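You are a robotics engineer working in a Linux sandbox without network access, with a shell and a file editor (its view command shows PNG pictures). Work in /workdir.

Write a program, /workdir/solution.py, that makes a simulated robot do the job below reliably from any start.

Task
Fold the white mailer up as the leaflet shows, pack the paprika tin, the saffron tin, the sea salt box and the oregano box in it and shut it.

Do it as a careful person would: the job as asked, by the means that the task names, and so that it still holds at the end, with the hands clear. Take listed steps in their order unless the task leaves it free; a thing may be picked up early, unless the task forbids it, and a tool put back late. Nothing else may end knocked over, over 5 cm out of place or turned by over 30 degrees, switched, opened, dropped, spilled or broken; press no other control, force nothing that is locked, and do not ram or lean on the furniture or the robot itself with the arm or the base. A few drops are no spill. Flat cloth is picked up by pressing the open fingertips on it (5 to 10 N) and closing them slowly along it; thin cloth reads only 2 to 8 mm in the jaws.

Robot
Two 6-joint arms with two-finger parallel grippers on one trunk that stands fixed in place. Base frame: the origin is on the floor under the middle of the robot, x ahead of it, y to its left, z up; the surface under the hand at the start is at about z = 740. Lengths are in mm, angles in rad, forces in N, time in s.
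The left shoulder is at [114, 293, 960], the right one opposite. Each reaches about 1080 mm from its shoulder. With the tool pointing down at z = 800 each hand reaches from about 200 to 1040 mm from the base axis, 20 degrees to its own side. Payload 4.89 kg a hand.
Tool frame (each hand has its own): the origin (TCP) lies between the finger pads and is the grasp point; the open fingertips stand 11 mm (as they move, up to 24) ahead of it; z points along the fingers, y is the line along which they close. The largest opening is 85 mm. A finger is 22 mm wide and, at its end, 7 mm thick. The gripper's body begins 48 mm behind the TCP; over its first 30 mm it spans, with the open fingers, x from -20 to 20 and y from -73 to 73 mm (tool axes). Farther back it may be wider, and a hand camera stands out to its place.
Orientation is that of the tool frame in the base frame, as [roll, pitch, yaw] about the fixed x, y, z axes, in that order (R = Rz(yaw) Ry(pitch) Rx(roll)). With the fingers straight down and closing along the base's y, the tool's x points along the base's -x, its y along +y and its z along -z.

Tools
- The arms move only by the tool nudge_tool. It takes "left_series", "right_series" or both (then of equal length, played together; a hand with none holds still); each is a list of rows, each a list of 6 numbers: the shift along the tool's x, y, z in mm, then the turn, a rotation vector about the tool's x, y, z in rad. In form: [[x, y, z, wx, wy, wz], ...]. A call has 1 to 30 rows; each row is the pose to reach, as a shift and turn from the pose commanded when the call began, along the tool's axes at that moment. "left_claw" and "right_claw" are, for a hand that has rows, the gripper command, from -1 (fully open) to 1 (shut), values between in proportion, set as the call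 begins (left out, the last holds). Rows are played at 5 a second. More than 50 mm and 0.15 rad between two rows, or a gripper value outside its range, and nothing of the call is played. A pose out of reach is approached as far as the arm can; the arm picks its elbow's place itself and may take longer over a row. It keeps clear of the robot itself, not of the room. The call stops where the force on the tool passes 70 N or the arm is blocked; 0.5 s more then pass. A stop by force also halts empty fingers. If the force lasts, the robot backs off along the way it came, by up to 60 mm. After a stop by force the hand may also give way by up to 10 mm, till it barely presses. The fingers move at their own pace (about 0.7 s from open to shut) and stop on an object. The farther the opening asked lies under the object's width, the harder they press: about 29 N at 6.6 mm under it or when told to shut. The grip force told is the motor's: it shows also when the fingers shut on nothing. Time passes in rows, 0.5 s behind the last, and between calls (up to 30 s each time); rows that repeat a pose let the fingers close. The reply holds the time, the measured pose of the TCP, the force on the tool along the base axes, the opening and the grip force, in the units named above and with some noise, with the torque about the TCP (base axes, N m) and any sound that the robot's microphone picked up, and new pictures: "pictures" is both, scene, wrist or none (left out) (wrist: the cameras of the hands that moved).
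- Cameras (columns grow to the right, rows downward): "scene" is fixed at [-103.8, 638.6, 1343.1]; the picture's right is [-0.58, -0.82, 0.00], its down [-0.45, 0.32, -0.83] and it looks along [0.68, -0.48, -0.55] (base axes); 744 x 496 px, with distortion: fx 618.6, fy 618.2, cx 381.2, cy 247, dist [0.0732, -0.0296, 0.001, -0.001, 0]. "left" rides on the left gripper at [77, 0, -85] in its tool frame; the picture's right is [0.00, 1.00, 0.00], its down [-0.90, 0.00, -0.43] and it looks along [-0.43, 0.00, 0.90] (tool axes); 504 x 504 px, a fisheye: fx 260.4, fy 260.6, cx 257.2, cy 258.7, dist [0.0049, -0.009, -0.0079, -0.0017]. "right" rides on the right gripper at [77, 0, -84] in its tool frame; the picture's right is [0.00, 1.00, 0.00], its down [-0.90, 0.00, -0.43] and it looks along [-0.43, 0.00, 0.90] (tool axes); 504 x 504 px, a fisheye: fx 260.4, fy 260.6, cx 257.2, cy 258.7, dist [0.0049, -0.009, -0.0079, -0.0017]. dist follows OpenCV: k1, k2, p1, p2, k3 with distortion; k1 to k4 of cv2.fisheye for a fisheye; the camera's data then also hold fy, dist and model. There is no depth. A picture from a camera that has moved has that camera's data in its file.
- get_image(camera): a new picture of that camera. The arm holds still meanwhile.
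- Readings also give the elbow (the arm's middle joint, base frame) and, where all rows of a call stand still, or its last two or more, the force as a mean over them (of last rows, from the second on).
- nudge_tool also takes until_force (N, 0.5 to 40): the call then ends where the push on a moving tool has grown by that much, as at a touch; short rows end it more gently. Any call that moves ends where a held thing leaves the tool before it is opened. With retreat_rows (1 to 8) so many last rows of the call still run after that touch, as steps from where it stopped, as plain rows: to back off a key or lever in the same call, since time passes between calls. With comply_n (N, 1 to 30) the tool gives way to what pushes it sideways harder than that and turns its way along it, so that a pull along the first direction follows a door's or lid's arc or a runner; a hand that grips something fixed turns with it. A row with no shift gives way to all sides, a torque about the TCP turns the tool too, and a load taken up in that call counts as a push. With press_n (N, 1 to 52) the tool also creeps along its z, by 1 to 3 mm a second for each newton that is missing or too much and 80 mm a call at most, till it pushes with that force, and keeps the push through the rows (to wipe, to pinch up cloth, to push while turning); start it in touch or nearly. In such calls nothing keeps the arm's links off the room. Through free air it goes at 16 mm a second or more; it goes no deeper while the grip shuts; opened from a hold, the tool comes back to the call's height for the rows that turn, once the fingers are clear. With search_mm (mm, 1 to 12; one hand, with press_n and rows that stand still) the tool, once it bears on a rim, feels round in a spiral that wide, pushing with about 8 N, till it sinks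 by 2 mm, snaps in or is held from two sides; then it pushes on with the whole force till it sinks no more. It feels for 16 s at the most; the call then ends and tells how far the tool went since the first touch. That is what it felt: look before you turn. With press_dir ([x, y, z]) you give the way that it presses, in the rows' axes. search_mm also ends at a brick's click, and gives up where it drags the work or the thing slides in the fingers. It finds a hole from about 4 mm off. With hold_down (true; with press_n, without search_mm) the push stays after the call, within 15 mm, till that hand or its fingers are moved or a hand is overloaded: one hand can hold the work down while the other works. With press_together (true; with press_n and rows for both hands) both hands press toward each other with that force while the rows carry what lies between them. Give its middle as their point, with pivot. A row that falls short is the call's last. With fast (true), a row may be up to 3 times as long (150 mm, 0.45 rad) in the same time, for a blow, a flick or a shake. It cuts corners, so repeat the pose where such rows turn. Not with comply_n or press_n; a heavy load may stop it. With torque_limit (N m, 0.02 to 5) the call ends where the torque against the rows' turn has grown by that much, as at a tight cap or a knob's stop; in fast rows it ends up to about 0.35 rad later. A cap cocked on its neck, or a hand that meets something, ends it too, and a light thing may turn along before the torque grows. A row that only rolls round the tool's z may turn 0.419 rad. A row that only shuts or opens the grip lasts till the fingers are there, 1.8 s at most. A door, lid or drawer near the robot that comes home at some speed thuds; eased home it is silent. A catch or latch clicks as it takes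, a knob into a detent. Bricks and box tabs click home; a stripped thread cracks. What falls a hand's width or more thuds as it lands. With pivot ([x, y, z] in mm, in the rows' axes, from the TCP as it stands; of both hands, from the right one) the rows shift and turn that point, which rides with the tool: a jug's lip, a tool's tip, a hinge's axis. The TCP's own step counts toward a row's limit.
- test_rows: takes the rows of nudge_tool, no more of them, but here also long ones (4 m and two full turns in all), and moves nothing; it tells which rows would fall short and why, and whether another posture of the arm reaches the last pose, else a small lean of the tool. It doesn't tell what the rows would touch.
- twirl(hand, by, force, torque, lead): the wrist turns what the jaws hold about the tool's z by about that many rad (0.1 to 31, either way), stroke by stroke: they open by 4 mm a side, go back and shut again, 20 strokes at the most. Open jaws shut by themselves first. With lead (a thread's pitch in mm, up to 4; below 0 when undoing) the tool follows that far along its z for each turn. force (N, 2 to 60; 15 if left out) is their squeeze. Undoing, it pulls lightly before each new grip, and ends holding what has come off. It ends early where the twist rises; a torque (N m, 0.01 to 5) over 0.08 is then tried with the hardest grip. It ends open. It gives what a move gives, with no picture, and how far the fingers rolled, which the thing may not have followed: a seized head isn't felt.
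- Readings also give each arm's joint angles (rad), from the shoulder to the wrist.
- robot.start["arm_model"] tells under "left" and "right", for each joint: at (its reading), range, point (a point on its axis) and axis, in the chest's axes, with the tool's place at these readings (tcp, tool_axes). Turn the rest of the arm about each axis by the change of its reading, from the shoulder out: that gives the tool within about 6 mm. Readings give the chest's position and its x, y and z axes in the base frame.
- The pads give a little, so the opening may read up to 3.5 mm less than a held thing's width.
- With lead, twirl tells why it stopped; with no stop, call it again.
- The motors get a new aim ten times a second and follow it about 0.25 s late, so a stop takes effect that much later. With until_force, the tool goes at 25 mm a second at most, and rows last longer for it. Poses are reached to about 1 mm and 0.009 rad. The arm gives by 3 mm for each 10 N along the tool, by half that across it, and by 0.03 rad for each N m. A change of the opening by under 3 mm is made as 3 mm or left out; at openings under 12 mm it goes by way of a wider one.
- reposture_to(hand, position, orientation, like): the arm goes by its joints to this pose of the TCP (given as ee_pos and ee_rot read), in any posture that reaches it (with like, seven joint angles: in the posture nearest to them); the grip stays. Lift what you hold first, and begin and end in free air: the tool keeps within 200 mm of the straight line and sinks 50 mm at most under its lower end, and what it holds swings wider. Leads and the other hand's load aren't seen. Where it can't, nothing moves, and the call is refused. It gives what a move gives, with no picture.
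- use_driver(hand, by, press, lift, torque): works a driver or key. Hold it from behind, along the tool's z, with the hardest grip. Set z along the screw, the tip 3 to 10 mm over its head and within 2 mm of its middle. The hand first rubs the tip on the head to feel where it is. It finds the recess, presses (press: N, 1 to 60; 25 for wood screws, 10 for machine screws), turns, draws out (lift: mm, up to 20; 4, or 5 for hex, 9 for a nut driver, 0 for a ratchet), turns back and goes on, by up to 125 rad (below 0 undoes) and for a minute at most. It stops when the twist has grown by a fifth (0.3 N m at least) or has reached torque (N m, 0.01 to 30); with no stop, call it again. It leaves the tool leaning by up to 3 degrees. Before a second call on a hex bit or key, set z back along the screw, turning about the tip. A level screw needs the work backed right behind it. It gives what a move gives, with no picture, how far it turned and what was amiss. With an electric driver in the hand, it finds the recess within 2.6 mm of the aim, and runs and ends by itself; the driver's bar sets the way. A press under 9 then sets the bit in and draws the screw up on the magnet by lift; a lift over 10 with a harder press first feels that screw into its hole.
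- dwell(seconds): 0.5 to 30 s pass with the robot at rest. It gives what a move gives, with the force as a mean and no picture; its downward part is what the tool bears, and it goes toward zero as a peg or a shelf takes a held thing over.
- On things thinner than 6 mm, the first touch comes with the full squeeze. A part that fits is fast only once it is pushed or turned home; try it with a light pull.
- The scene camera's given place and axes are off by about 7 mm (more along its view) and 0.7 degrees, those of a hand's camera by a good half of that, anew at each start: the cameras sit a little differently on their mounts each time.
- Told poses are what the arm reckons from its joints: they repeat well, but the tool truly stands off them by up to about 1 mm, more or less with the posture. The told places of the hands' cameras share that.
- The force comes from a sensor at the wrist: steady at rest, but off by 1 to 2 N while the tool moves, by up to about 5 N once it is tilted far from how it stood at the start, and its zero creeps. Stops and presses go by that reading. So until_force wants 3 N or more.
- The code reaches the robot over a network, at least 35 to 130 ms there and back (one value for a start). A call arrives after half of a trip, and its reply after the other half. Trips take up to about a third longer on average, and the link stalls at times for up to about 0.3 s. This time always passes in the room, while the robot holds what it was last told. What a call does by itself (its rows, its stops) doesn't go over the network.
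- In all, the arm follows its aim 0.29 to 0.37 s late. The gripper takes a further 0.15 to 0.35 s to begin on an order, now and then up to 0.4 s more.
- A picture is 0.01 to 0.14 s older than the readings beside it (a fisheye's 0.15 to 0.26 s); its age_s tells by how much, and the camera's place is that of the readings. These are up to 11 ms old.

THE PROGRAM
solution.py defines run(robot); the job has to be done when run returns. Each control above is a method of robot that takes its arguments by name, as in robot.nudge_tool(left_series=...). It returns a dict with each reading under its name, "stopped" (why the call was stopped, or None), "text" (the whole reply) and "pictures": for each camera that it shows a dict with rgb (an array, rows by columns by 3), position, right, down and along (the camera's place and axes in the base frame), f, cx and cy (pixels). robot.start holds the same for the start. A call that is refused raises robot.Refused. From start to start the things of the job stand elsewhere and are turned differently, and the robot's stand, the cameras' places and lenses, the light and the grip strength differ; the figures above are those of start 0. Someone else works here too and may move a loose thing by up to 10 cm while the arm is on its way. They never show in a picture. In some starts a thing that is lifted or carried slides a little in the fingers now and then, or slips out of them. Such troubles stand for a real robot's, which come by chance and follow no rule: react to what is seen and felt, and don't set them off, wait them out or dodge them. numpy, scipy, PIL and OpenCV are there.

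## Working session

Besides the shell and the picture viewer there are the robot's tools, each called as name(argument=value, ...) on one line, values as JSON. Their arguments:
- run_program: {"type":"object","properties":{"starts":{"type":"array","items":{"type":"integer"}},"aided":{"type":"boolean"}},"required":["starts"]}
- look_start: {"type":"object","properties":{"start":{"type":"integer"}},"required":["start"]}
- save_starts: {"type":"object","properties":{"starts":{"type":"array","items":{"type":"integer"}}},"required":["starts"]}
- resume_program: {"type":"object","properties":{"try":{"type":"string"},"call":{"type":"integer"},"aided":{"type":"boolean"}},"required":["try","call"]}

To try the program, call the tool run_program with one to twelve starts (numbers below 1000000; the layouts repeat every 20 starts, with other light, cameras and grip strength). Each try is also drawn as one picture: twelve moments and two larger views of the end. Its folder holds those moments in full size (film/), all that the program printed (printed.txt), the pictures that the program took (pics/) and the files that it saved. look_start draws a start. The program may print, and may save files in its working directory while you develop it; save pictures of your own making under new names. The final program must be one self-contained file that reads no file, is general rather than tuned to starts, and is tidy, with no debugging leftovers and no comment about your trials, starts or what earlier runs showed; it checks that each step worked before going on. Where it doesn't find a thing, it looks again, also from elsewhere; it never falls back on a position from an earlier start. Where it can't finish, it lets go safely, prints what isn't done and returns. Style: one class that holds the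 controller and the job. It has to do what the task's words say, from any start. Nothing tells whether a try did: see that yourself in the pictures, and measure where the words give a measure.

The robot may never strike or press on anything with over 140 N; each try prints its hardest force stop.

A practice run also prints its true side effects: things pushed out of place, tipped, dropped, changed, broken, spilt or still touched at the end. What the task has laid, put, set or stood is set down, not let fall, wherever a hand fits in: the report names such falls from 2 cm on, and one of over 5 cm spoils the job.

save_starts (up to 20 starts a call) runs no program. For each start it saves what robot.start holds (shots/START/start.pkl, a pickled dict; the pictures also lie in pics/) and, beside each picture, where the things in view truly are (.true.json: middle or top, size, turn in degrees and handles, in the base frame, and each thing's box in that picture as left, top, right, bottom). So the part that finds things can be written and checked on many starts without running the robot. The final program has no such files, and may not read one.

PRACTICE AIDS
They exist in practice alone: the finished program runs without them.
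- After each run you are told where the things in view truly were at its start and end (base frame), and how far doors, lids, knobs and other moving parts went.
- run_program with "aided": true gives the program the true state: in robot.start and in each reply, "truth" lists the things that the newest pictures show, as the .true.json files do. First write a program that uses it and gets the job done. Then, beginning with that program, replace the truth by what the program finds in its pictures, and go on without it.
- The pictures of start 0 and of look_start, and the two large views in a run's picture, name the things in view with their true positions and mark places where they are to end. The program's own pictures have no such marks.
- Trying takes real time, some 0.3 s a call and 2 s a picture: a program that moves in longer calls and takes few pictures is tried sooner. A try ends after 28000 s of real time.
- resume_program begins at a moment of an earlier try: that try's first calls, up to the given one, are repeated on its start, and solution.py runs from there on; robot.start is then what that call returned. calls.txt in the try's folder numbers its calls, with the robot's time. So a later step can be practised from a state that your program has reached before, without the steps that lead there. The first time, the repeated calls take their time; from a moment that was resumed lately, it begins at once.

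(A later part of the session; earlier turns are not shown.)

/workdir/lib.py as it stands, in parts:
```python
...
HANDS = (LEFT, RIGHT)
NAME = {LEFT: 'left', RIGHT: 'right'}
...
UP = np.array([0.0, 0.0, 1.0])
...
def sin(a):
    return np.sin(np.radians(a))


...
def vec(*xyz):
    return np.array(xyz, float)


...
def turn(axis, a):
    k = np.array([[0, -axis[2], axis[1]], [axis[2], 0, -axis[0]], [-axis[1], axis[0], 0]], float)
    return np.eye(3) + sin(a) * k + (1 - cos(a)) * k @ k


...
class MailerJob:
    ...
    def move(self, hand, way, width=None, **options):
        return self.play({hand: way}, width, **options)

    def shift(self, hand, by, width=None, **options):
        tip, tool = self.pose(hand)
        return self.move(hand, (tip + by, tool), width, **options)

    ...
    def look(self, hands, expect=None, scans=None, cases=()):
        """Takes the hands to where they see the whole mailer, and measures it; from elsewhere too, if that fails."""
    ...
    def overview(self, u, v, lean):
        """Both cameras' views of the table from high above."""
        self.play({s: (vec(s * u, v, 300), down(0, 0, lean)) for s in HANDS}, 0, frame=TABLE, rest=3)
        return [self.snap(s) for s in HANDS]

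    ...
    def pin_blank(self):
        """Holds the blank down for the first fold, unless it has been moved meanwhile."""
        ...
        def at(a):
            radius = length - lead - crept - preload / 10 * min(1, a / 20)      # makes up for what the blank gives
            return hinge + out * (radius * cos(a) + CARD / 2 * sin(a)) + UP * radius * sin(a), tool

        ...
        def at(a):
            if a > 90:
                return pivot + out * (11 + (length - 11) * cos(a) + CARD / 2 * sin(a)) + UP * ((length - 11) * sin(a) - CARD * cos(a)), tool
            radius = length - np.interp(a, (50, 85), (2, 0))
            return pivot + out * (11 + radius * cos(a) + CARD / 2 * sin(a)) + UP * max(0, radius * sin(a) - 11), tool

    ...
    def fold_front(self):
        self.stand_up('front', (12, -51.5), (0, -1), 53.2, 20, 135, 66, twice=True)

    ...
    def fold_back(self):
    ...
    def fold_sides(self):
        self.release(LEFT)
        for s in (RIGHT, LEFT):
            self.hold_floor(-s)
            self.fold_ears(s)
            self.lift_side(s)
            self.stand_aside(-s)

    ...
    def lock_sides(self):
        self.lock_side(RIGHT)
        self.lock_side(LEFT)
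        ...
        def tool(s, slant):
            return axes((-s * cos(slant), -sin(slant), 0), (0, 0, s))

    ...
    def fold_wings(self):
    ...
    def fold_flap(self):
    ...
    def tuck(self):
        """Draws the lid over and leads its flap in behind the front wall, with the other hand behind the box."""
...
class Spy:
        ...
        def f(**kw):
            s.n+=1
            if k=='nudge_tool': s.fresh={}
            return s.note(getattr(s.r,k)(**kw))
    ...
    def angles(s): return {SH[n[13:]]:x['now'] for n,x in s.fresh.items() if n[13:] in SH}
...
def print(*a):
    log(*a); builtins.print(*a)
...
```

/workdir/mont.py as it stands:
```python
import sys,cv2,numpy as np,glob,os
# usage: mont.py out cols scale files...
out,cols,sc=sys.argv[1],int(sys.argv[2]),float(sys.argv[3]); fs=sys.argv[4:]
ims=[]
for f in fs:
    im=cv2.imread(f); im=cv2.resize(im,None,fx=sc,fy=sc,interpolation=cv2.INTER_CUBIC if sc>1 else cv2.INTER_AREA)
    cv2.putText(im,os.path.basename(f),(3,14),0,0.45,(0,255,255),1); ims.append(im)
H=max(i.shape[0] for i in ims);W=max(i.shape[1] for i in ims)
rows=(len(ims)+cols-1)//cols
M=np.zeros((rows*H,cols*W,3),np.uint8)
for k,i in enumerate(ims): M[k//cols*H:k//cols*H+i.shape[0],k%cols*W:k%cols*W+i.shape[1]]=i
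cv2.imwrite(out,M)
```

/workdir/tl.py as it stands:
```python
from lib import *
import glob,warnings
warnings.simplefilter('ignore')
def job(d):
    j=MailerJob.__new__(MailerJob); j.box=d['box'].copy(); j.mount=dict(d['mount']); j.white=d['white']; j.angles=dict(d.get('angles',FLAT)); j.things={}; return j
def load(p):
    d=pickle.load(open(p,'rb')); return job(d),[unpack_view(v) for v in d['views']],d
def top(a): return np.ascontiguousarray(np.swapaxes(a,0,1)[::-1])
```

run_program(starts=[2,7,8,11,13], aided=true)

```text
start 2: the program ran to its end; ended at 514 s after 228 calls; force stops 0; side effects: none; picture: runs/063_start2/film.png
truly, at the start (base frame, mm): white mailer middle [476.0, -63.0, 741.0], turned -147.0 degrees; paprika tin middle [609.0, 169.0, 749.0], turned -75.0 degrees; white mailer inside top [478.0, -66.0, 743.0], turned -147.0 degrees; saffron tin middle [421.0, -370.0, 748.0], turned -19.0 degrees; sea salt box middle [375.0, -235.0, 749.0], turned -10.0 degrees; oregano box middle [341.0, 177.0, 749.0], turned -5.0 degrees; white mailer right lid wing middle [479.0, -245.0, 741.0], turned to 0.0 degrees (shut 90.0, open 0.0); white mailer lid middle [559.0, -193.0, 741.0], turned to -0.0 degrees (shut 90.0, open 0.0); white mailer tuck flap middle [598.0, -254.0, 741.0], turned to -0.0 degrees (shut 90.0, open 0.0); white mailer right back ear middle [427.0, -185.0, 741.0], turned to 0.0 degrees (shut 90.0, open 0.0); white mailer back wall middle [518.0, -129.0, 741.0], turned to -0.0 degrees (shut 90.0, open 0.0); white mailer left lid wing middle [641.0, -142.0, 741.0], turned to 0.0 degrees (shut 90.0, open 0.0); white mailer right outer wall middle [379.0, -125.0, 741.0], turned to -0.0 degrees (shut 90.0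, open 0.0); white mailer right wall top middle [354.0, -141.0, 741.0], turned to 0.0 degrees (shut 90.0, open 0.0); white mailer left inner wall middle [623.0, 31.0, 741.0], turned to -0.0 degrees (shut 90.0, open 0.0); white mailer right inner wall middle [330.0, -156.0, 741.0], turned to 0.0 degrees (shut 90.0, open 0.0)
truly, at the end (base frame, mm): white mailer middle [472.0, 56.0, 741.0], turned -93.0 degrees; paprika tin middle [608.0, 264.0, 749.0], turned 0.0 degrees; white mailer inside top [476.0, 56.0, 743.0], turned -93.0 degrees; saffron tin middle [421.0, -370.0, 748.0], turned -19.0 degrees; sea salt box middle [358.0, -284.0, 749.0], turned 0.0 degrees; oregano box middle [348.0, 256.0, 749.0], turned 0.0 degrees; white mailer right inner wall middle [466.0, -64.0, 814.0], turned to 19.2 degrees (shut 90.0, open 0.0); white mailer right lid wing middle [570.0, -45.0, 828.0], turned to 0.0 degrees (shut 90.0, open 0.0); white mailer lid middle [574.0, 51.0, 827.0], turned to -28.7 degrees (shut 90.0, open 0.0); white mailer tuck flap middle [626.0, 48.0, 878.0], turned to -0.0 degrees (shut 90.0, open 0.0); white mailer right wall top middle [466.0, -67.0, 786.0], turned to 27.8 degrees (shut 90.0, open 0.0); white mailer left lid wing middle [580.0, 147.0, 828.0], turned to 0.0 degrees (shut 90.0, open 0.0); white mailer right back ear middle [505.0, -36.0, 772.0], turned to 77.0 degrees (shut 90.0, open 0.0); white mailer left front ear middle [442.0, 147.0, 770.0], turned to 78.9 degrees (shut 90.0, open 0.0); white mailer right front ear middle [433.0, -31.0, 770.0], turned to 80.1 degrees (shut 90.0, open 0.0); white mailer left back ear middle [515.0, 143.0, 772.0], turned to 80.1 degrees (shut 90.0, open 0.0)
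truly, parts that move: white mailer right lid wing turns from 90 (shut) to 0 (open) degrees: 0 at the start, 0 to 0 on the way, 0 at the end; white mailer lid turns from 90 (shut) to 0 (open) degrees: -0 at the start, -53 to -0 on the way, -28.7 at the end; white mailer tuck flap turns from 90 (shut) to 0 (open) degrees: -0 at the start, -0 to -0 on the way, -0 at the end; white mailer right back ear turns from 90 (shut) to 0 (open) degrees: 0 at the start, -11.6 to 141.9 on the way, 77 at the end; white mailer back wall turns from 90 (shut) to 0 (open) degrees: -0 at the start, -0 to 132.3 on the way, 75.1 at the end; white mailer left lid wing turns from 90 (shut) to 0 (open) degrees: 0 at the start, 0 to 0.1 on the way, 0 at the end; white mailer right outer wall turns from 90 (shut) to 0 (open) degrees: -0 at the start, -0.1 to 90.5 on the way, 89.3 at the end; white mailer right wall top turns from 90 (shut) to 0 (open) degrees: 0 at the start, -0.1 to 51.2 on the way, 27.8 at the end
=survey:18 =room:78 85 fold_front/stand_up/prise OFF right 7.2 [ 13. -95.  37.] [  5. -21.  14.]
=front:94 =back:126 =sides:197 FAILED 221 a move was refused: row 1 steps farther than a row can; nothing moved
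{'Rt': 50, 'Ri': 37, 'Ro': 88, 'LBe': 82, 'LFe': 82, 'Lo': 34, 'RFe': 89, 'RBe': 89, 'Lt': 1, 'Li': 14}

start 7: the program ran to its end; ended at 768 s after 353 calls; force stops 0; side effects: none; picture: runs/063_start7/film.png
truly, at the start (base frame, mm): white mailer middle [652.0, 24.0, 741.0], turned -99.0 degrees; paprika tin middle [540.0, 337.0, 749.0], turned 152.0 degrees; white mailer inside top [656.0, 23.0, 743.0], turned -99.0 degrees; saffron tin middle [654.0, -232.0, 748.0], turned -51.0 degrees; sea salt box middle [507.0, -342.0, 749.0], turned -172.0 degrees; oregano box middle [683.0, 389.0, 749.0], turned 119.0 degrees; white mailer right inner wall middle [626.0, -148.0, 741.0], turned to -0.0 degrees (shut 90.0, open 0.0); white mailer right wall top middle [631.0, -119.0, 741.0], turned to -0.0 degrees (shut 90.0, open 0.0); white mailer right outer wall middle [635.0, -90.0, 741.0], turned to -0.0 degrees (shut 90.0, open 0.0); white mailer right back ear middle [712.0, -93.0, 741.0], turned to 0.0 degrees (shut 90.0, open 0.0); white mailer right front ear middle [561.0, -71.0, 741.0], turned to -0.0 degrees (shut 90.0, open 0.0); white mailer right lid wing middle [791.0, -94.0, 741.0], turned to 0.0 degrees (shut 90.0, open 0.0); white mailer left inner wall middle [678.0, 196.0, 741.0], turned to -0.0 degrees (shut 90.0, open 0.0); white mailer left front ear middle [593.0, 142.0, 741.0], turned to -0.0 degrees (shut 90.0, open 0.0); white mailer left wall top middle [674.0, 167.0, 741.0], turned to -0.0 degrees (shut 90.0, open 0.0); white mailer left outer wall middle [669.0, 138.0, 741.0], turned to -0.0 degrees (shut 90.0, open 0.0)
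truly, at the end (base frame, mm): white mailer middle [575.0, 20.0, 741.0], turned -91.0 degrees; paprika tin middle [573.0, 32.0, 752.0], turned 179.0 degrees; white mailer inside top [579.0, 20.0, 743.0], turned -91.0 degrees; saffron tin middle [576.0, -8.0, 751.0], turned -2.0 degrees; sea salt box middle [574.0, -11.0, 769.0], turned 178.0 degrees; oregano box middle [571.0, 46.0, 771.0], turned 178.0 degrees; white mailer tuck flap middle [691.0, 19.0, 899.0], turned to -0.0 degrees (shut 90.0, open 0.0); white mailer right lid wing middle [637.0, -56.0, 848.0], turned to 93.2 degrees (shut 90.0, open 0.0); white mailer lid middle [653.0, 20.0, 837.0], turned to -29.8 degrees (shut 90.0, open 0.0); white mailer left lid wing middle [638.0, 95.0, 848.0], turned to 94.4 degrees (shut 90.0, open 0.0); white mailer right wall top middle [574.0, -65.0, 794.0], turned to 95.0 degrees (shut 90.0, open 0.0); white mailer right inner wall middle [574.0, -61.0, 768.0], turned to 84.2 degrees (shut 90.0, open 0.0); white mailer right outer wall middle [574.0, -68.0, 768.0], turned to 89.5 degrees (shut 90.0, open 0.0); white mailer front wall middle [522.0, 21.0, 768.0], turned to 88.5 degrees (shut 90.0, open 0.0); white mailer back wall middle [627.0, 20.0, 768.0], turned to 88.5 degrees (shut 90.0, open 0.0); white mailer left inner wall middle [576.0, 116.0, 794.0], turned to 63.4 degrees (shut 90.0, open 0.0)
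truly, parts that move: white mailer right inner wall turns from 90 (shut) to 0 (open) degrees: -0 at the start, -0 to 109.2 on the way, 84.2 at the end; white mailer right wall top turns from 90 (shut) to 0 (open) degrees: -0 at the start, -0 to 99.5 on the way, 95 at the end; white mailer right outer wall turns from 90 (shut) to 0 (open) degrees: -0 at the start, -0.1 to 90.5 on the way, 89.5 at the end; white mailer right back ear turns from 90 (shut) to 0 (open) degrees: 0 at the start, -11.7 to 141.9 on the way, 89.5 at the end; white mailer right front ear turns from 90 (shut) to 0 (open) degrees: -0 at the start, -0 to 148.9 on the way, 89.5 at the end; white mailer right lid wing turns from 90 (shut) to 0 (open) degrees: 0 at the start, 0 to 171.6 on the way, 93.2 at the end; white mailer left inner wall turns from 90 (shut) to 0 (open) degrees: -0 at the start, -0 to 108.8 on the way, 63.4 at the end; white mailer left front ear turns from 90 (shut) to 0 (open) degrees: -0 at the start, -0 to 147.5 on the way, 84.9 at the end
=survey:18 =room:54 =front:70 =back:102 =sides:172 245 lock_sides/lock_side q=0.84 box=-2,573,-1 Lo=88 Lt=94(70) Li=85(108) LBe=89 LFe=89
=lock:245 257 pack_all/pack/put_in/glance q=0.91 box=-3,574,-1 ERR[-2.1  0.3 -0.4] Lt=94(70) Li=85(108)
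274 pack_all/pack/put_in/glance q=0.87 box=-22,572,-1 ERR[-1.3 -1.   0. ] Li=85(64)
277 pack_all/pack/put_in/glance q=0.69 box=-21,573,-1 Lt=94(55) Li=85(64)
311 pack_all/pack/put_in/glance q=0.80 box=-23,574,-1 ERR[-2.   0.4 -0.4] Lo=90(51) Lt=94(55) Li=85(64) LBe=89(85) LFe=89(85)
=pack:318 321 shut/fold_wings q=0.74 box=-21,573,-1 Lt=94(55) Li=85(64) LFe=89(85)
338 shut/fold_wings q=0.75 box=-22,574,-1 Lt=94(55) Li=85(64) LFe=89(85) Lw=94 Rw=92
FAILED 346 the arm was stopped: a pose was out of reach
{'Rt': 95, 'RFe': 90, 'Ro': 90, 'Ri': 84, 'RBe': 90, 'Rw': 93, 'T': 0, 'F': 88, 'B': 88, 'lid': -30, 'Lw': 94, 'LFe': 85, 'Li': 64}
352 retire/grip/shift OFF right 1.5 [ 75. -20.  59.] [-2. -3. 28.]

start 8: the program ran to its end; ended at 491 s after 218 calls; force stops 1, the hardest at 70 N; side effects: none; picture: runs/063_start8/film.png
truly, at the start (base frame, mm): white mailer middle [484.0, -50.0, 741.0], turned -131.0 degrees; paprika tin middle [327.0, 63.0, 749.0], turned 48.0 degrees; white mailer inside top [487.0, -53.0, 743.0], turned -131.0 degrees; saffron tin middle [309.0, -327.0, 748.0], turned -10.0 degrees; sea salt box middle [321.0, -240.0, 749.0], turned 108.0 degrees; oregano box middle [398.0, 167.0, 749.0], turned 46.0 degrees; white mailer right lid wing middle [537.0, -225.0, 741.0], turned to 0.0 degrees (shut 90.0, open 0.0); white mailer right back ear middle [471.0, -181.0, 741.0], turned to 0.0 degrees (shut 90.0, open 0.0); white mailer tuck flap middle [655.0, -200.0, 741.0], turned to -0.0 degrees (shut 90.0, open 0.0); white mailer lid middle [600.0, -152.0, 741.0], turned to -0.0 degrees (shut 90.0, open 0.0); white mailer right inner wall middle [369.0, -181.0, 741.0], turned to -0.0 degrees (shut 90.0, open 0.0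); white mailer right wall top middle [388.0, -159.0, 741.0], turned to -0.0 degrees (shut 90.0, open 0.0); white mailer right outer wall middle [408.0, -137.0, 741.0], turned to -0.0 degrees (shut 90.0, open 0.0); white mailer left front ear middle [497.0, 81.0, 741.0], turned to -0.0 degrees (shut 90.0, open 0.0); white mailer back wall middle [543.0, -102.0, 741.0], turned to -0.0 degrees (shut 90.0, open 0.0); white mailer left inner wall middle [599.0, 80.0, 741.0], turned to -0.0 degrees (shut 90.0, open 0.0)
truly, at the end (base frame, mm): white mailer middle [448.0, 0.0, 741.0], turned -90.0 degrees; paprika tin middle [340.0, 303.0, 749.0], turned 0.0 degrees; white mailer inside top [452.0, -1.0, 743.0], turned -90.0 degrees; saffron tin middle [309.0, -327.0, 748.0], turned -10.0 degrees; sea salt box middle [409.0, -359.0, 749.0], turned 179.0 degrees; oregano box middle [304.0, 203.0, 749.0], turned 0.0 degrees; white mailer left lid wing middle [551.0, 95.0, 828.0], turned to 0.0 degrees (shut 90.0, open 0.0); white mailer right inner wall middle [447.0, -151.0, 799.0], turned to 15.3 degrees (shut 90.0, open 0.0); white mailer lid middle [550.0, -1.0, 827.0], turned to -29.6 degrees (shut 90.0, open 0.0); white mailer tuck flap middle [602.0, -1.0, 878.0], turned to -0.0 degrees (shut 90.0, open 0.0); white mailer left back ear middle [486.0, 88.0, 772.0], turned to 79.2 degrees (shut 90.0, open 0.0); white mailer left front ear middle [413.0, 90.0, 770.0], turned to 76.4 degrees (shut 90.0, open 0.0); white mailer left inner wall middle [449.0, 167.0, 771.0], turned to 15.0 degrees (shut 90.0, open 0.0); white mailer right wall top middle [447.0, -134.0, 776.0], turned to 1.2 degrees (shut 90.0, open 0.0); white mailer right lid wing middle [550.0, -97.0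, 828.0], turned to 0.0 degrees (shut 90.0, open 0.0); white mailer left wall top middle [449.0, 142.0, 757.0], turned to 1.2 degrees (shut 90.0, open 0.0)
truly, parts that move: white mailer right lid wing turns from 90 (shut) to 0 (open) degrees: 0 at the start, 0 to 0 on the way, 0 at the end; white mailer right back ear turns from 90 (shut) to 0 (open) degrees: 0 at the start, -11.9 to 143.8 on the way, 78.1 at the end; white mailer tuck flap turns from 90 (shut) to 0 (open) degrees: -0 at the start, -0 to -0 on the way, -0 at the end; white mailer lid turns from 90 (shut) to 0 (open) degrees: -0 at the start, -54.7 to -0 on the way, -29.6 at the end; white mailer right inner wall turns from 90 (shut) to 0 (open) degrees: -0 at the start, -0 to 36.7 on the way, 15.3 at the end; white mailer right wall top turns from 90 (shut) to 0 (open) degrees: -0 at the start, -0 to 10.6 on the way, 1.2 at the end; white mailer right outer wall turns from 90 (shut) to 0 (open) degrees: -0 at the start, -0.1 to 85.6 on the way, 37.6 at the end; white mailer left front ear turns from 90 (shut) to 0 (open) degrees: -0 at the start, -0 to 145.9 on the way, 76.4 at the end
=survey:18 =room:78 =front:93 =back:124 =sides:194 FAILED 211 the arm was stopped: stopped in row 19 (right hand): the force on the tool passed its limit at 70 N (the readings are from after the stop); the commanded pose is now the measured one
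{'LBe': 80, 'LFe': 77, 'Lo': 16, 'Lt': 1, 'Li': 15, 'Lw': 0, 'Ri': 15, 'B': 87, 'Rt': 1, 'F': 88, 'lid': -30}

start 11: the program ran to its end; ended at 785 s after 367 calls; force stops 0; side effects: none; picture: runs/063_start11/film.png
truly, at the start (base frame, mm): white mailer middle [418.0, -33.0, 741.0], turned -87.0 degrees; paprika tin middle [329.0, 220.0, 749.0], turned -48.0 degrees; white mailer inside top [422.0, -32.0, 743.0], turned -87.0 degrees; saffron tin middle [467.0, -361.0, 748.0], turned -160.0 degrees; sea salt box middle [577.0, -259.0, 749.0], turned -51.0 degrees; oregano box middle [440.0, 227.0, 749.0], turned 53.0 degrees; white mailer left lid wing middle [568.0, 72.0, 741.0], turned to 0.0 degrees (shut 90.0, open 0.0); white mailer left back ear middle [489.0, 79.0, 741.0], turned to 0.0 degrees (shut 90.0, open 0.0); white mailer tuck flap middle [645.0, -20.0, 741.0], turned to -0.0 degrees (shut 90.0, open 0.0); white mailer lid middle [573.0, -24.0, 741.0], turned to -0.0 degrees (shut 90.0, open 0.0); white mailer left inner wall middle [409.0, 141.0, 741.0], turned to -0.0 degrees (shut 90.0, open 0.0); white mailer left wall top middle [411.0, 112.0, 741.0], turned to -0.0 degrees (shut 90.0, open 0.0); white mailer left outer wall middle [412.0, 82.0, 741.0], turned to -0.0 degrees (shut 90.0, open 0.0); white mailer back wall middle [497.0, -28.0, 741.0], turned to -0.0 degrees (shut 90.0, open 0.0); white mailer right lid wing middle [579.0, -120.0, 741.0], turned to 0.0 degrees (shut 90.0, open 0.0); white mailer left front ear middle [336.0, 70.0, 741.0], turned to -0.0 degrees (shut 90.0, open 0.0)
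truly, at the end (base frame, mm): white mailer left wall top middle [479.0, 84.0, 794.0], turned to 94.7 degrees (shut 90.0, open 0.0); white mailer right wall top middle [489.0, -87.0, 794.0], turned to 94.8 degrees (shut 90.0, open 0.0); white mailer lid middle [484.0, -2.0, 792.0], turned to 91.4 degrees (shut 90.0, open 0.0); white mailer right lid wing middle [489.0, -77.0, 773.0], turned to 93.8 degrees (shut 90.0, open 0.0); white mailer left lid wing middle [481.0, 74.0, 773.0], turned to 93.5 degrees (shut 90.0, open 0.0); white mailer left inner wall middle [480.0, 80.0, 768.0], turned to 84.5 degrees (shut 90.0, open 0.0); white mailer right inner wall middle [488.0, -83.0, 768.0], turned to 84.4 degrees (shut 90.0, open 0.0); white mailer left outer wall middle [479.0, 87.0, 768.0], turned to 89.5 degrees (shut 90.0, open 0.0); white mailer right outer wall middle [489.0, -90.0, 768.0], turned to 89.5 degrees (shut 90.0, open 0.0); white mailer front wall middle [432.0, -4.0, 768.0], turned to 89.2 degrees (shut 90.0, open 0.0); white mailer tuck flap middle [435.0, -4.0, 767.0], turned to 88.1 degrees (shut 90.0, open 0.0); white mailer back wall middle [535.0, 1.0, 768.0], turned to 91.2 degrees (shut 90.0, open 0.0); mailer leaflet middle [852.0, -143.0, 873.0], turned -92.0 degrees
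truly, parts that move: white mailer left lid wing turns from 90 (shut) to 0 (open) degrees: 0 at the start, 0 to 172 on the way, 93.5 at the end; white mailer left back ear turns from 90 (shut) to 0 (open) degrees: 0 at the start, 0 to 144.9 on the way, 89.4 at the end; white mailer tuck flap turns from 90 (shut) to 0 (open) degrees: -0 at the start, -0 to 120.4 on the way, 88.1 at the end; white mailer lid turns from 90 (shut) to 0 (open) degrees: -0 at the start, -52.4 to 91.4 on the way, 91.4 at the end; white mailer left inner wall turns from 90 (shut) to 0 (open) degrees: -0 at the start, -0 to 108.2 on the way, 84.5 at the end; white mailer left wall top turns from 90 (shut) to 0 (open) degrees: -0 at the start, -0 to 98.5 on the way, 94.7 at the end; white mailer left outer wall turns from 90 (shut) to 0 (open) degrees: -0 at the start, -0.1 to 90.5 on the way, 89.5 at the end; white mailer back wall turns from 90 (shut) to 0 (open) degrees: -0 at the start, -0 to 132.1 on the way, 91.2 at the end
=survey:18 =room:53 59 fold_front/stand_up/prise OFF right 7.2 [ 13. -96.  37.] [  6. -21.  12.]
=front:68 =back:99 =sides:168 =lock:241 =pack:311 =shut:367

start 13: the program ran to its end; ended at 805 s after 376 calls; force stops 0; side effects: none; picture: runs/063_start13/film.png
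truly, at the start (base frame, mm): white mailer middle [554.0, 11.0, 741.0], turned -80.0 degrees; paprika tin middle [562.0, 277.0, 749.0], turned 56.0 degrees; white mailer inside top [558.0, 12.0, 743.0], turned -80.0 degrees; saffron tin middle [785.0, -158.0, 748.0], turned -69.0 degrees; sea salt box middle [536.0, -345.0, 749.0], turned -167.0 degrees; oregano box middle [537.0, 426.0, 749.0], turned -129.0 degrees; white mailer left inner wall middle [524.0, 183.0, 741.0], turned to -0.0 degrees (shut 90.0, open 0.0); white mailer left wall top middle [529.0, 154.0, 741.0], turned to -0.0 degrees (shut 90.0, open 0.0); white mailer right inner wall middle [585.0, -160.0, 741.0], turned to -0.0 degrees (shut 90.0, open 0.0); white mailer right wall top middle [580.0, -131.0, 741.0], turned to -0.0 degrees (shut 90.0, open 0.0); white mailer left outer wall middle [534.0, 125.0, 741.0], turned to -0.0 degrees (shut 90.0, open 0.0); white mailer left back ear middle [611.0, 130.0, 741.0], turned to 0.0 degrees (shut 90.0, open 0.0); white mailer right back ear middle [648.0, -81.0, 741.0], turned to 0.0 degrees (shut 90.0, open 0.0); white mailer right outer wall middle [574.0, -102.0, 741.0], turned to -0.0 degrees (shut 90.0, open 0.0); white mailer right lid wing middle [724.0, -56.0, 741.0], turned to 0.0 degrees (shut 90.0, open 0.0); white mailer left front ear middle [460.0, 104.0, 741.0], turned to -0.0 degrees (shut 90.0, open 0.0)
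truly, at the end (base frame, mm): white mailer left wall top middle [525.0, 82.0, 794.0], turned to 94.6 degrees (shut 90.0, open 0.0); white mailer right wall top middle [535.0, -88.0, 794.0], turned to 94.9 degrees (shut 90.0, open 0.0); white mailer lid middle [531.0, -3.0, 792.0], turned to 91.5 degrees (shut 90.0, open 0.0); white mailer left lid wing middle [527.0, 73.0, 773.0], turned to 93.4 degrees (shut 90.0, open 0.0); white mailer right lid wing middle [535.0, -79.0, 773.0], turned to 91.8 degrees (shut 90.0, open 0.0); white mailer left inner wall middle [526.0, 78.0, 768.0], turned to 84.6 degrees (shut 90.0, open 0.0); white mailer left outer wall middle [525.0, 86.0, 768.0], turned to 89.5 degrees (shut 90.0, open 0.0); white mailer right inner wall middle [535.0, -84.0, 768.0], turned to 84.3 degrees (shut 90.0, open 0.0); white mailer right outer wall middle [535.0, -91.0, 768.0], turned to 89.5 degrees (shut 90.0, open 0.0); white mailer front wall middle [479.0, -6.0, 768.0], turned to 89.3 degrees (shut 90.0, open 0.0); white mailer tuck flap middle [482.0, -6.0, 767.0], turned to 88.0 degrees (shut 90.0, open 0.0); white mailer back wall middle [581.0, 0.0, 768.0], turned to 91.1 degrees (shut 90.0, open 0.0)
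truly, parts that move: white mailer left inner wall turns from 90 (shut) to 0 (open) degrees: -0 at the start, -0 to 109.1 on the way, 84.6 at the end; white mailer left wall top turns from 90 (shut) to 0 (open) degrees: -0 at the start, -0 to 99.1 on the way, 94.6 at the end; white mailer right inner wall turns from 90 (shut) to 0 (open) degrees: -0 at the start, -0 to 105.9 on the way, 84.3 at the end; white mailer right wall top turns from 90 (shut) to 0 (open) degrees: -0 at the start, -0 to 98.7 on the way, 94.9 at the end; white mailer left outer wall turns from 90 (shut) to 0 (open) degrees: -0 at the start, -0 to 90.5 on the way, 89.5 at the end; white mailer left back ear turns from 90 (shut) to 0 (open) degrees: 0 at the start, 0 to 143.7 on the way, 89.4 at the end; white mailer right back ear turns from 90 (shut) to 0 (open) degrees: 0 at the start, -11.7 to 143.7 on the way, 89.4 at the end; white mailer right outer wall turns from 90 (shut) to 0 (open) degrees: -0 at the start, -0.1 to 90.5 on the way, 89.5 at the end
=survey:18 =room:53 =front:69 =back:100 =sides:170 187 ck_sides/lock_side/roll_side OFF right 8.4 [191.   1.  24.] [ 5. -1. 23.]
=lock:244 =pack:320 370 shut/tuck STOP stopped in row 13 (left hand): the held thing left the tool; the commanded pose is now the measured 
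=shut:376
```

```bash
cd /workdir; for s in 2 7 8 11 13; do echo "--- $s"; sed -n '/== sides/,/== lock/p' runs/063_start$s/log.txt | cut -c1-170 | head -16; done; echo; sed -n '/== sides/,/== lock/p' runs/062_start18/log.txt | cut -c1-170; grep -h "out of reach" runs/063_start7/log.txt | cut -c1-250
```

```text
--- 2
== sides call 197 t=459 real=476
200 lock_sides/lock_side q=0.95 box=2,468,-1
213 k_sides/lock_side/draw_walls q=0.79 box=1,468,-1 F=89 B=89 Lo=35 LFe=82 Ro=38 RBe=83 RFe=85
FAILED 221 a move was refused: row 1 steps farther than a row can; nothing moved
{'Rt': 50, 'Ri': 37, 'Ro': 88, 'LBe': 82, 'LFe': 82, 'Lo': 34, 'RFe': 89, 'RBe': 89, 'Lt': 1, 'Li': 14}
--- 7
== sides call 172 t=408 real=428
175 lock_sides/lock_side q=0.93 box=0,573,-1
188 k_sides/lock_side/draw_walls q=0.84 box=-0,572,-1 ERR[-1.5 -0.5 -0.3] F=89 B=88 Lo=33 LFe=84 Ro=39 RBe=83 RFe=84
198 ck_sides/lock_side/roll_side STOP stopped in row 4 (right hand): the held thing left the tool; the commanded pose is now the measured 
206 k_side/seat_side/lower/shift heard: click
213 lock_sides/lock_side q=0.90 box=-2,572,-1 LFe=80 Ro=90 RBe=89 RFe=89
220 es/lock_side/hold_floor/hold q=0.79 box=-1,572,-1
231 ck_sides/lock_side/roll_side STOP stopped in row 4 (left hand): the held thing left the tool; the commanded pose is now the measured o
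245 lock_sides/lock_side q=0.84 box=-2,573,-1 Lo=88 Lt=94(70) Li=85(108) LBe=89 LFe=89
== lock call 245 t=556 real=573
--- 8
== sides call 194 t=448 real=502
197 lock_sides/lock_side q=0.94 box=0,448,-0
210 k_sides/lock_side/draw_walls q=0.86 box=0,449,-0 F=90 B=89 lid=-27 Lo=16 Ro=38 RBe=85 RFe=86
FAILED 211 the arm was stopped: stopped in row 19 (right hand): the force on the tool passed its limit at 70 N (the readings are from after the stop); the commanded pose 
{'LBe': 80, 'LFe': 77, 'Lo': 16, 'Lt': 1, 'Li': 15, 'Lw': 0, 'Ri': 15, 'B': 87, 'Rt': 1, 'F': 88, 'lid': -30}
--- 11
== sides call 168 t=390 real=428
171 lock_sides/lock_side q=0.94 box=1,486,1
184 k_sides/lock_side/draw_walls q=0.86 box=0,486,2 F=89 B=89 Lo=24 Ro=37 RBe=83 RFe=83
202 k_side/seat_side/lower/shift heard: click
209 lock_sides/lock_side q=0.81 box=-1,486,2 Ro=89 RBe=89 RFe=89
216 es/lock_side/hold_floor/hold q=0.79 box=-0,486,1
226 ck_sides/lock_side/roll_side STOP stopped in row 4 (left hand): the held thing left the tool; the commanded pose is now the measured o
234 k_side/seat_side/lower/shift heard: click
241 lock_sides/lock_side q=0.80 box=-0,487,2 Lo=89 LBe=89 LFe=89
== lock call 241 t=532 real=581
--- 13
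== sides call 170 t=392 real=426
173 lock_sides/lock_side q=0.93 box=1,531,2
186 k_sides/lock_side/draw_walls q=0.80 box=1,531,2 F=89 B=89 Lo=29 Ro=37 RBe=83 RFe=84
187 ck_sides/lock_side/roll_side OFF right 8.4 [191.   1.  24.] [ 5. -1. 23.]
201 ck_sides/lock_side/roll_side heard: click
211 lock_sides/lock_side q=0.92 box=1,531,2 Ro=89 RBe=89 RFe=89
218 es/lock_side/hold_floor/hold q=0.87 box=2,531,2
237 k_side/seat_side/lower/shift heard: click
244 lock_sides/lock_side q=0.82 box=2,532,2 Lo=88 LBe=89 LFe=89
== lock call 244 t=534 real=578

== sides call 182 t=416 real=691
185 lock_sides/lock_side q=0.81 box=1,436,-2
198 k_sides/lock_side/draw_walls q=0.70 box=1,436,-2 F=88 B=87 Lo=27 Ro=38 RBe=81
216 k_side/seat_side/lower/shift heard: click
223 lock_sides/lock_side q=0.63 box=0,435,-2 Ro=89 RBe=89 RFe=90
230 es/lock_side/hold_floor/hold q=0.57 box=1,436,-2
249 k_side/seat_side/lower/shift heard: click
256 lock_sides/lock_side q=0.56 box=1,436,-2 Lo=89 LBe=89 LFe=89
== lock call 256 t=558 real=865
FAILED 346 the arm was stopped: a pose was out of reach
```

```bash
cd /workdir && ls runs/063_start8/pics | grep png | tail -3; ls runs/063_start8/film; cat geo.py | head -40; python3 mont.py v/a.png 3 1 $(ls runs/063_start8/pics/*.png | tail -3)
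```

```text
253_scene.png
254_left.png
255_right.png
00_0s.png
01_27s.png
02_54s.png
03_79s.png
04_105s.png
05_138s.png
06_164s.png
07_211s.png
08_266s.png
09_335s.png
10_418s.png
11_491s.png
from dev import *
def boxpts(x,y,s,st=5):
    g=[np.linspace(a,b,max(2,int(abs(b-a)/st)+1)) for a,b in (x,y,s)]
    P=np.stack(np.meshgrid(*g,indexing='ij'),-1); m=np.ones(P.shape[:3],bool); m[1:-1,1:-1,1:-1]=False
    return P[m]*[1,1,-1]
def grip(w):
    """named point clouds, tool axes, origin between the fingertips"""
    o={}; k=tiplen(w)-tiplen(0)   # negative when open
    for sg,n in ((1,'+'),(-1,'-')):
        f=lambda a,b:(sg*(w/2+a),sg*(w/2+b))
        o['pad'+n]=np.vstack([boxpts((-11,11),f(0,7),(0,8),2),boxpts((-11,11),f(0,14),(8,37.5),2.5)])
        o['fol'+n]=np.vstack([boxpts((-13.5,13.5),f(8,20),(30,42),3),boxpts((-13.5,13.5),f(8,30),(42,52),3),boxpts((-19.5,19.5),f(2,14),(47,60),3)])
        a=np.array([w/2+24,47.]); b=np.array([56+11*w/85,92+k]); 
        o['cpl'+n]=np.vstack([boxpts((-13.5,13.5),(sg*(p[0]-6),sg*(p[0]+6)),(p[1]-4,p[1]+6),4) for p in np.linspace(a,b,7)]+[boxpts((-13.5,13.5),(sg*30,sg*b[0]),(b[1],b[1]+12))])
    o['palm']=boxpts((-20,20),(-30,30),(72+k,110+k))
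    t=np.linspace(0,2*np.pi,32)
    o['body']=np.array([[38*np.cos(a),38*np.sin(a),-z] for a in t for z in np.arange(110+k,170,6)])
    o['wrist']=np.array([[46*np.cos(a),46*np.sin(a),-z] for a in t for z in np.arange(170+k,320,8)])
    o['cam']=boxpts((38,97),(-22,22),(96+k,139+k)); o['blk']=boxpts((-55,-30),(-25,25),(94+k,144+k))
    return o
def mir(p): return [(-u,v) for u,v in p]
ear=[(85,54.3),(128,54.3),(132.6,58.5),(132.6,86.9),(107.5,101.2),(85,102.5)]
POLY={None:[(-88.3,-51.5),(88.3,-51.5),(88.3,51.5),(-88.3,51.5)],'F':[(-86,-51.5),(-86,-104.7),(86,-104.7),(86,-51.5)],'B':[(-86,51.5),(-86,104.6),(86,104.6),(86,51.5)],
'lid':[(-78,104.6),(-78,204.2),(78,204.2),(78,104.6)],'tuck':[(-72.7,204.2),(-72.7,234),(-67.5,246.5),(-55,251.7),(55,251.7),(67.5,246.5),(72.7,234),(72.7,204.2)],
'Ro':[(88.3,-53.1),(141.2,-53.1),(141.2,53.1),(88.3,53.1)],'Rt':[(141.2,-51),(148,-49),(148,49),(141.2,51)],
'Ri':[(148,-49),(199.6,-46.1),(199.6,-9.5),(202.3,-9.5),(202.3,9.5),(199.6,9.5),(199.6,46.1),(148,49)],'RBe':ear,'RFe':[(u,-v) for u,v in ear],
'Rw':[(77,107),(100,117.5),(113,132),(121.2,150),(121.2,182.5),(77,197.7)]}
for k in list(POLY):
    if k and k[0]=='R': POLY['L'+k[1:]]=mir(POLY[k])
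def inside(poly,q):
    a=poly; b=np.roll(poly,-1,0); y=q[:,1:2]
    c=((a[:,1]>y)!=(b[:,1]>y))&(q[:,:1]<(b[:,0]-a[:,0])*(y-a[:,1])/(b[:,1]-a[:,1]+1e-12)+a[:,0])
    return c.sum(1)%2==1
def dist(P,n,A):
    Q,t=panel(n,A); q=(P-t)@Q; poly=np.array(POLY[n],float); a=poly; b=np.roll(poly,-1,0); e=b-a
    d=q[:,None,:2]-a; k=np.clip((d*e).sum(-1)/(e*e).sum(-1),0,1); dd=np.linalg.norm(d-k[...,None]*e,axis=-1).min(1)
    dd[inside(poly,q)]=0; h=np.abs(q[:,2]-1.35)-1.35
    return np.where(dd>0,np.hypot(dd,np.maximum(h,0)),h)
def clear(p,R,w,A,skip=(),lim=8):
    out=[]
```

View /workdir/v/a.png

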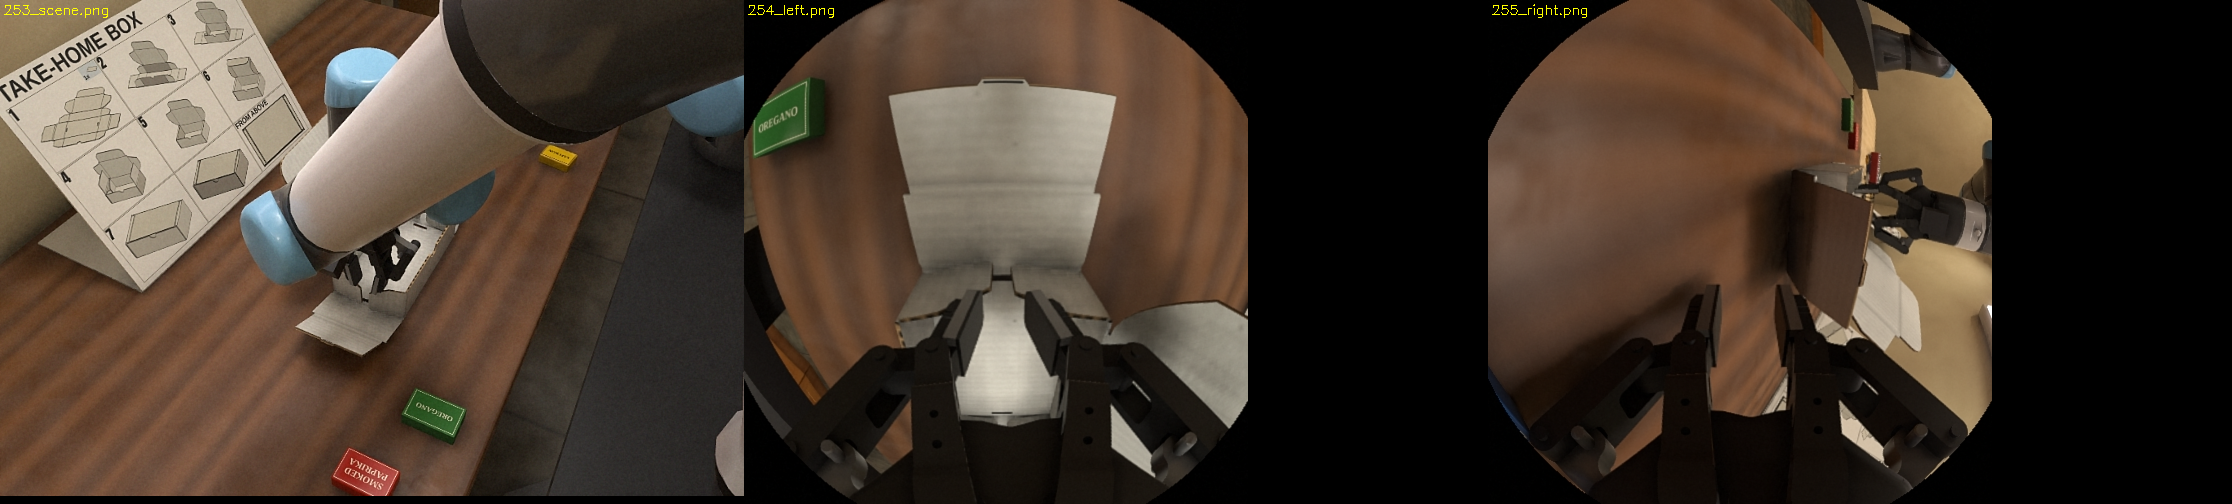

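```bash
cd /workdir && grep -c "click" runs/06[123]*/log.txt; cat > reach.py <<'EOF'
"""offline IK over all motion primitives"""
import sys,builtins
from tl import *
st=pickle.load(open('shots/0/start.pkl','rb')); AM=st['arm_model']; CH=np.array(st['chest position'])
class Arm:
    def __init__(s,side):
        m=AM[side]; J=[j for j in m['joints'] if j['range'][1]-j['range'][0]>.01]; s.J=J
        s.at=np.array([j['at'] for j in J]); s.lo,s.hi=np.array([j['range'] for j in J]).T; s.tcp=np.array(m['tcp']); s.R=np.array(m['tool_axes']).T; s.q=s.at.copy()
    def fk(s,q):
        R=np.eye(3); t=np.zeros(3); ax=[];pt=[]
        for j,d in zip(s.J,q-s.at):
            a=np.array(j['axis']); p=np.array(j['point']); ax.append(R@a); pt.append(R@p+t); r=turn(a/np.linalg.norm(a),np.degrees(d)); t=t+R@(p-r@p); R=R@r
        return R@s.tcp+t+CH,R@s.R,np.array(ax),np.array(pt)+CH
    def ik(s,p,R):
        p=vec(p[1],-p[0],p[2]+740); R=turn(UP,-90)@R
        for _ in range(12):
            P,Q,ax,pt=s.fk(s.q); e=np.r_[p-P,200*Rotation.from_matrix(R@Q.T).as_rotvec()]
            if np.linalg.norm(e)<.3: break
            Jm=np.c_[np.cross(ax,P-pt),200*ax].T; s.q=np.clip(s.q+np.clip(Jm.T@np.linalg.solve(Jm@Jm.T+25*np.eye(6),e),-.3,.3),s.lo,s.hi)
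        return np.linalg.norm(e)
class Fake(MailerJob):
    def __init__(s,box):
        class R: start=st
        super().__init__(R); s.box=vec(*box); s.arm={h:Arm(NAME[h]) for h in HANDS}; s.res={}
        s.robot=s; s.Refused=KeyError; s.cmd={h:(s.tcp[h],s.tool[h]) for h in HANDS}
    def nudge_tool(s,**k):
        who=[f.name for f in traceback.extract_stack() if f.name in MailerJob.__dict__ and f.name not in('move','play','shift','grip','press','lower','release')][-1:]
        for h in HANDS:
            p0,r0=s.cmd[h]
            for row in k.get(NAME[h]+'_series',[]):
                s.cmd[h]=p0+r0@row[:3],r0@Rotation.from_rotvec(row[3:]).as_matrix(); a=s.arm[h]; e=a.ik(*s.cmd[h]); key=(who or ['-'])[0]+NAME[h][0]
                o=s.res.setdefault(key,[0,9,9,9,0]); m=np.minimum(a.q-a.lo,a.hi-a.q); s.res[key]=[max(o[0],e),min(o[1],a.q[2]),min(o[2],m.min()),min(o[3],abs(np.sin(a.q[4]))),m.argmin() if m.min()<o[2] else o[4]]
        return dict(st,stopped=None,text='heard: click')
    def measured(s,h): return s.cmd[h] if hasattr(s,'cmd') else super().measured(h)
    def opening(s,h): return s.width.get(h,85)
    def force(s,h): return np.zeros(3)
    def lower(s,h,d,*a,**k): s.shift(h,-UP*d*.5); return True
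    def snap(s,h): return None
    def measure(s,*a,**k): return True
    def hold(s,h,p,t,f): s.move(h,[(vec(*p[:2],z),t) for z in (120,70,p[2])],0); s.look([-h])
    def nudge_box(s,*a): pass
def go(box):
    j=Fake(box); j.overview(260,480,0); j.pin_blank(); j.fold_front(); j.fold_back(); j.fold_sides(); j.lock_sides(); j.angles['lid']=-30
    j.fold_wings(); j.fold_flap(); j.tuck(); j.look(HANDS)
    builtins.print(box,{k:(round(v[0]),round(v[1],2),round(v[2],2),int(v[4]),round(v[3],2)) for k,v in j.res.items() if v[0]>2 or v[1]<.45 or v[2]<.2 or v[3]<.15})
if __name__=='__main__':
    for b in eval(sys.argv[1]): go(b)
EOF
python3 - <<'EOF'
import pickle
m=pickle.load(open('/workdir/shots/0/start.pkl','rb'))['arm_model']['left']; print({k:(v if k!='joints' else [(j['range']) for j in v]) for k,v in m.items()})
EOF
time python3 reach.py "[(0,v,0) for v in (380,410,450,520,550,575,600,630)]"
```

```text
runs/061_start19/log.txt:0
runs/061_start3/log.txt:2
runs/062_start18/log.txt:2
runs/062_start19/log.txt:2
runs/063_start11/log.txt:2
runs/063_start13/log.txt:2
runs/063_start2/log.txt:0
runs/063_start7/log.txt:1
runs/063_start8/log.txt:0
{'at': [-0.39968, -0.16424, 0.0, 2.09736, 1.93348, 1.57045, -0.39846], 'range': [[-2.96706, 2.96706], [-1.65806, 1.95477], [0.0, 0.0], [0.03491, 2.86234], [-1.15192, 4.76475], [-2.96706, 2.96706], [-3.05433, 3.05433]], 'point': [[60.0, 420.0, 0.0], [113.7, 292.9, 0.0], [113.7, 292.9, 0.0], [-1.3, 386.5, 419.3], [336.4, 529.1, 280.3], [385.8, 412.2, 280.3], [477.9, 451.0, 180.4]], 'axis': [[0.0, 0.0, -1.0], [-0.3891, 0.9212, 0.0], [0.0, 0.0, 0.0], [-0.3891, 0.9212, 0.0], [0.3891, -0.9212, 0.0], [0.9212, 0.3891, 0.0003], [-0.0004, 0.0001, 1.0]], 'slides': [False, False, False, False, False, False, False], 'tcp': [478.0, 451.0, 38.3], 'tool_axes':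 [[-1.0, -0.0013, -0.0004], [-0.0013, 1.0, -0.0001], [0.0004, -0.0001, -1.0]]}Traceback (most recent call last):
  File "/workdir/reach.py", line 47, in <module>
    for b in eval(sys.argv[1]): go(b)
                                ~~^^^
  File "/workdir/reach.py", line 43, in go
    j=Fake(box); j.overview(260,480,0); j.pin_blank(); j.fold_front(); j.fold_back(); j.fold_sides(); j.lock_sides(); j.angles['lid']=-30
  File "/workdir/reach.py", line 24, in __init__
    super().__init__(R); s.box=vec(*box); s.arm={h:Arm(NAME[h]) for h in HANDS}; s.res={}
                                                   ~~~^^^^^^^^^
  File "/workdir/reach.py", line 7, in __init__
    m=AM[side]; J=[j for j in m['joints'] if j['range'][1]-j['range'][0]>.01]; s.J=J
                              ~^^^^^^^^^^
KeyError: 'joints'

real	0m1.195s
user	0m0.749s
sys	0m0.133s
```

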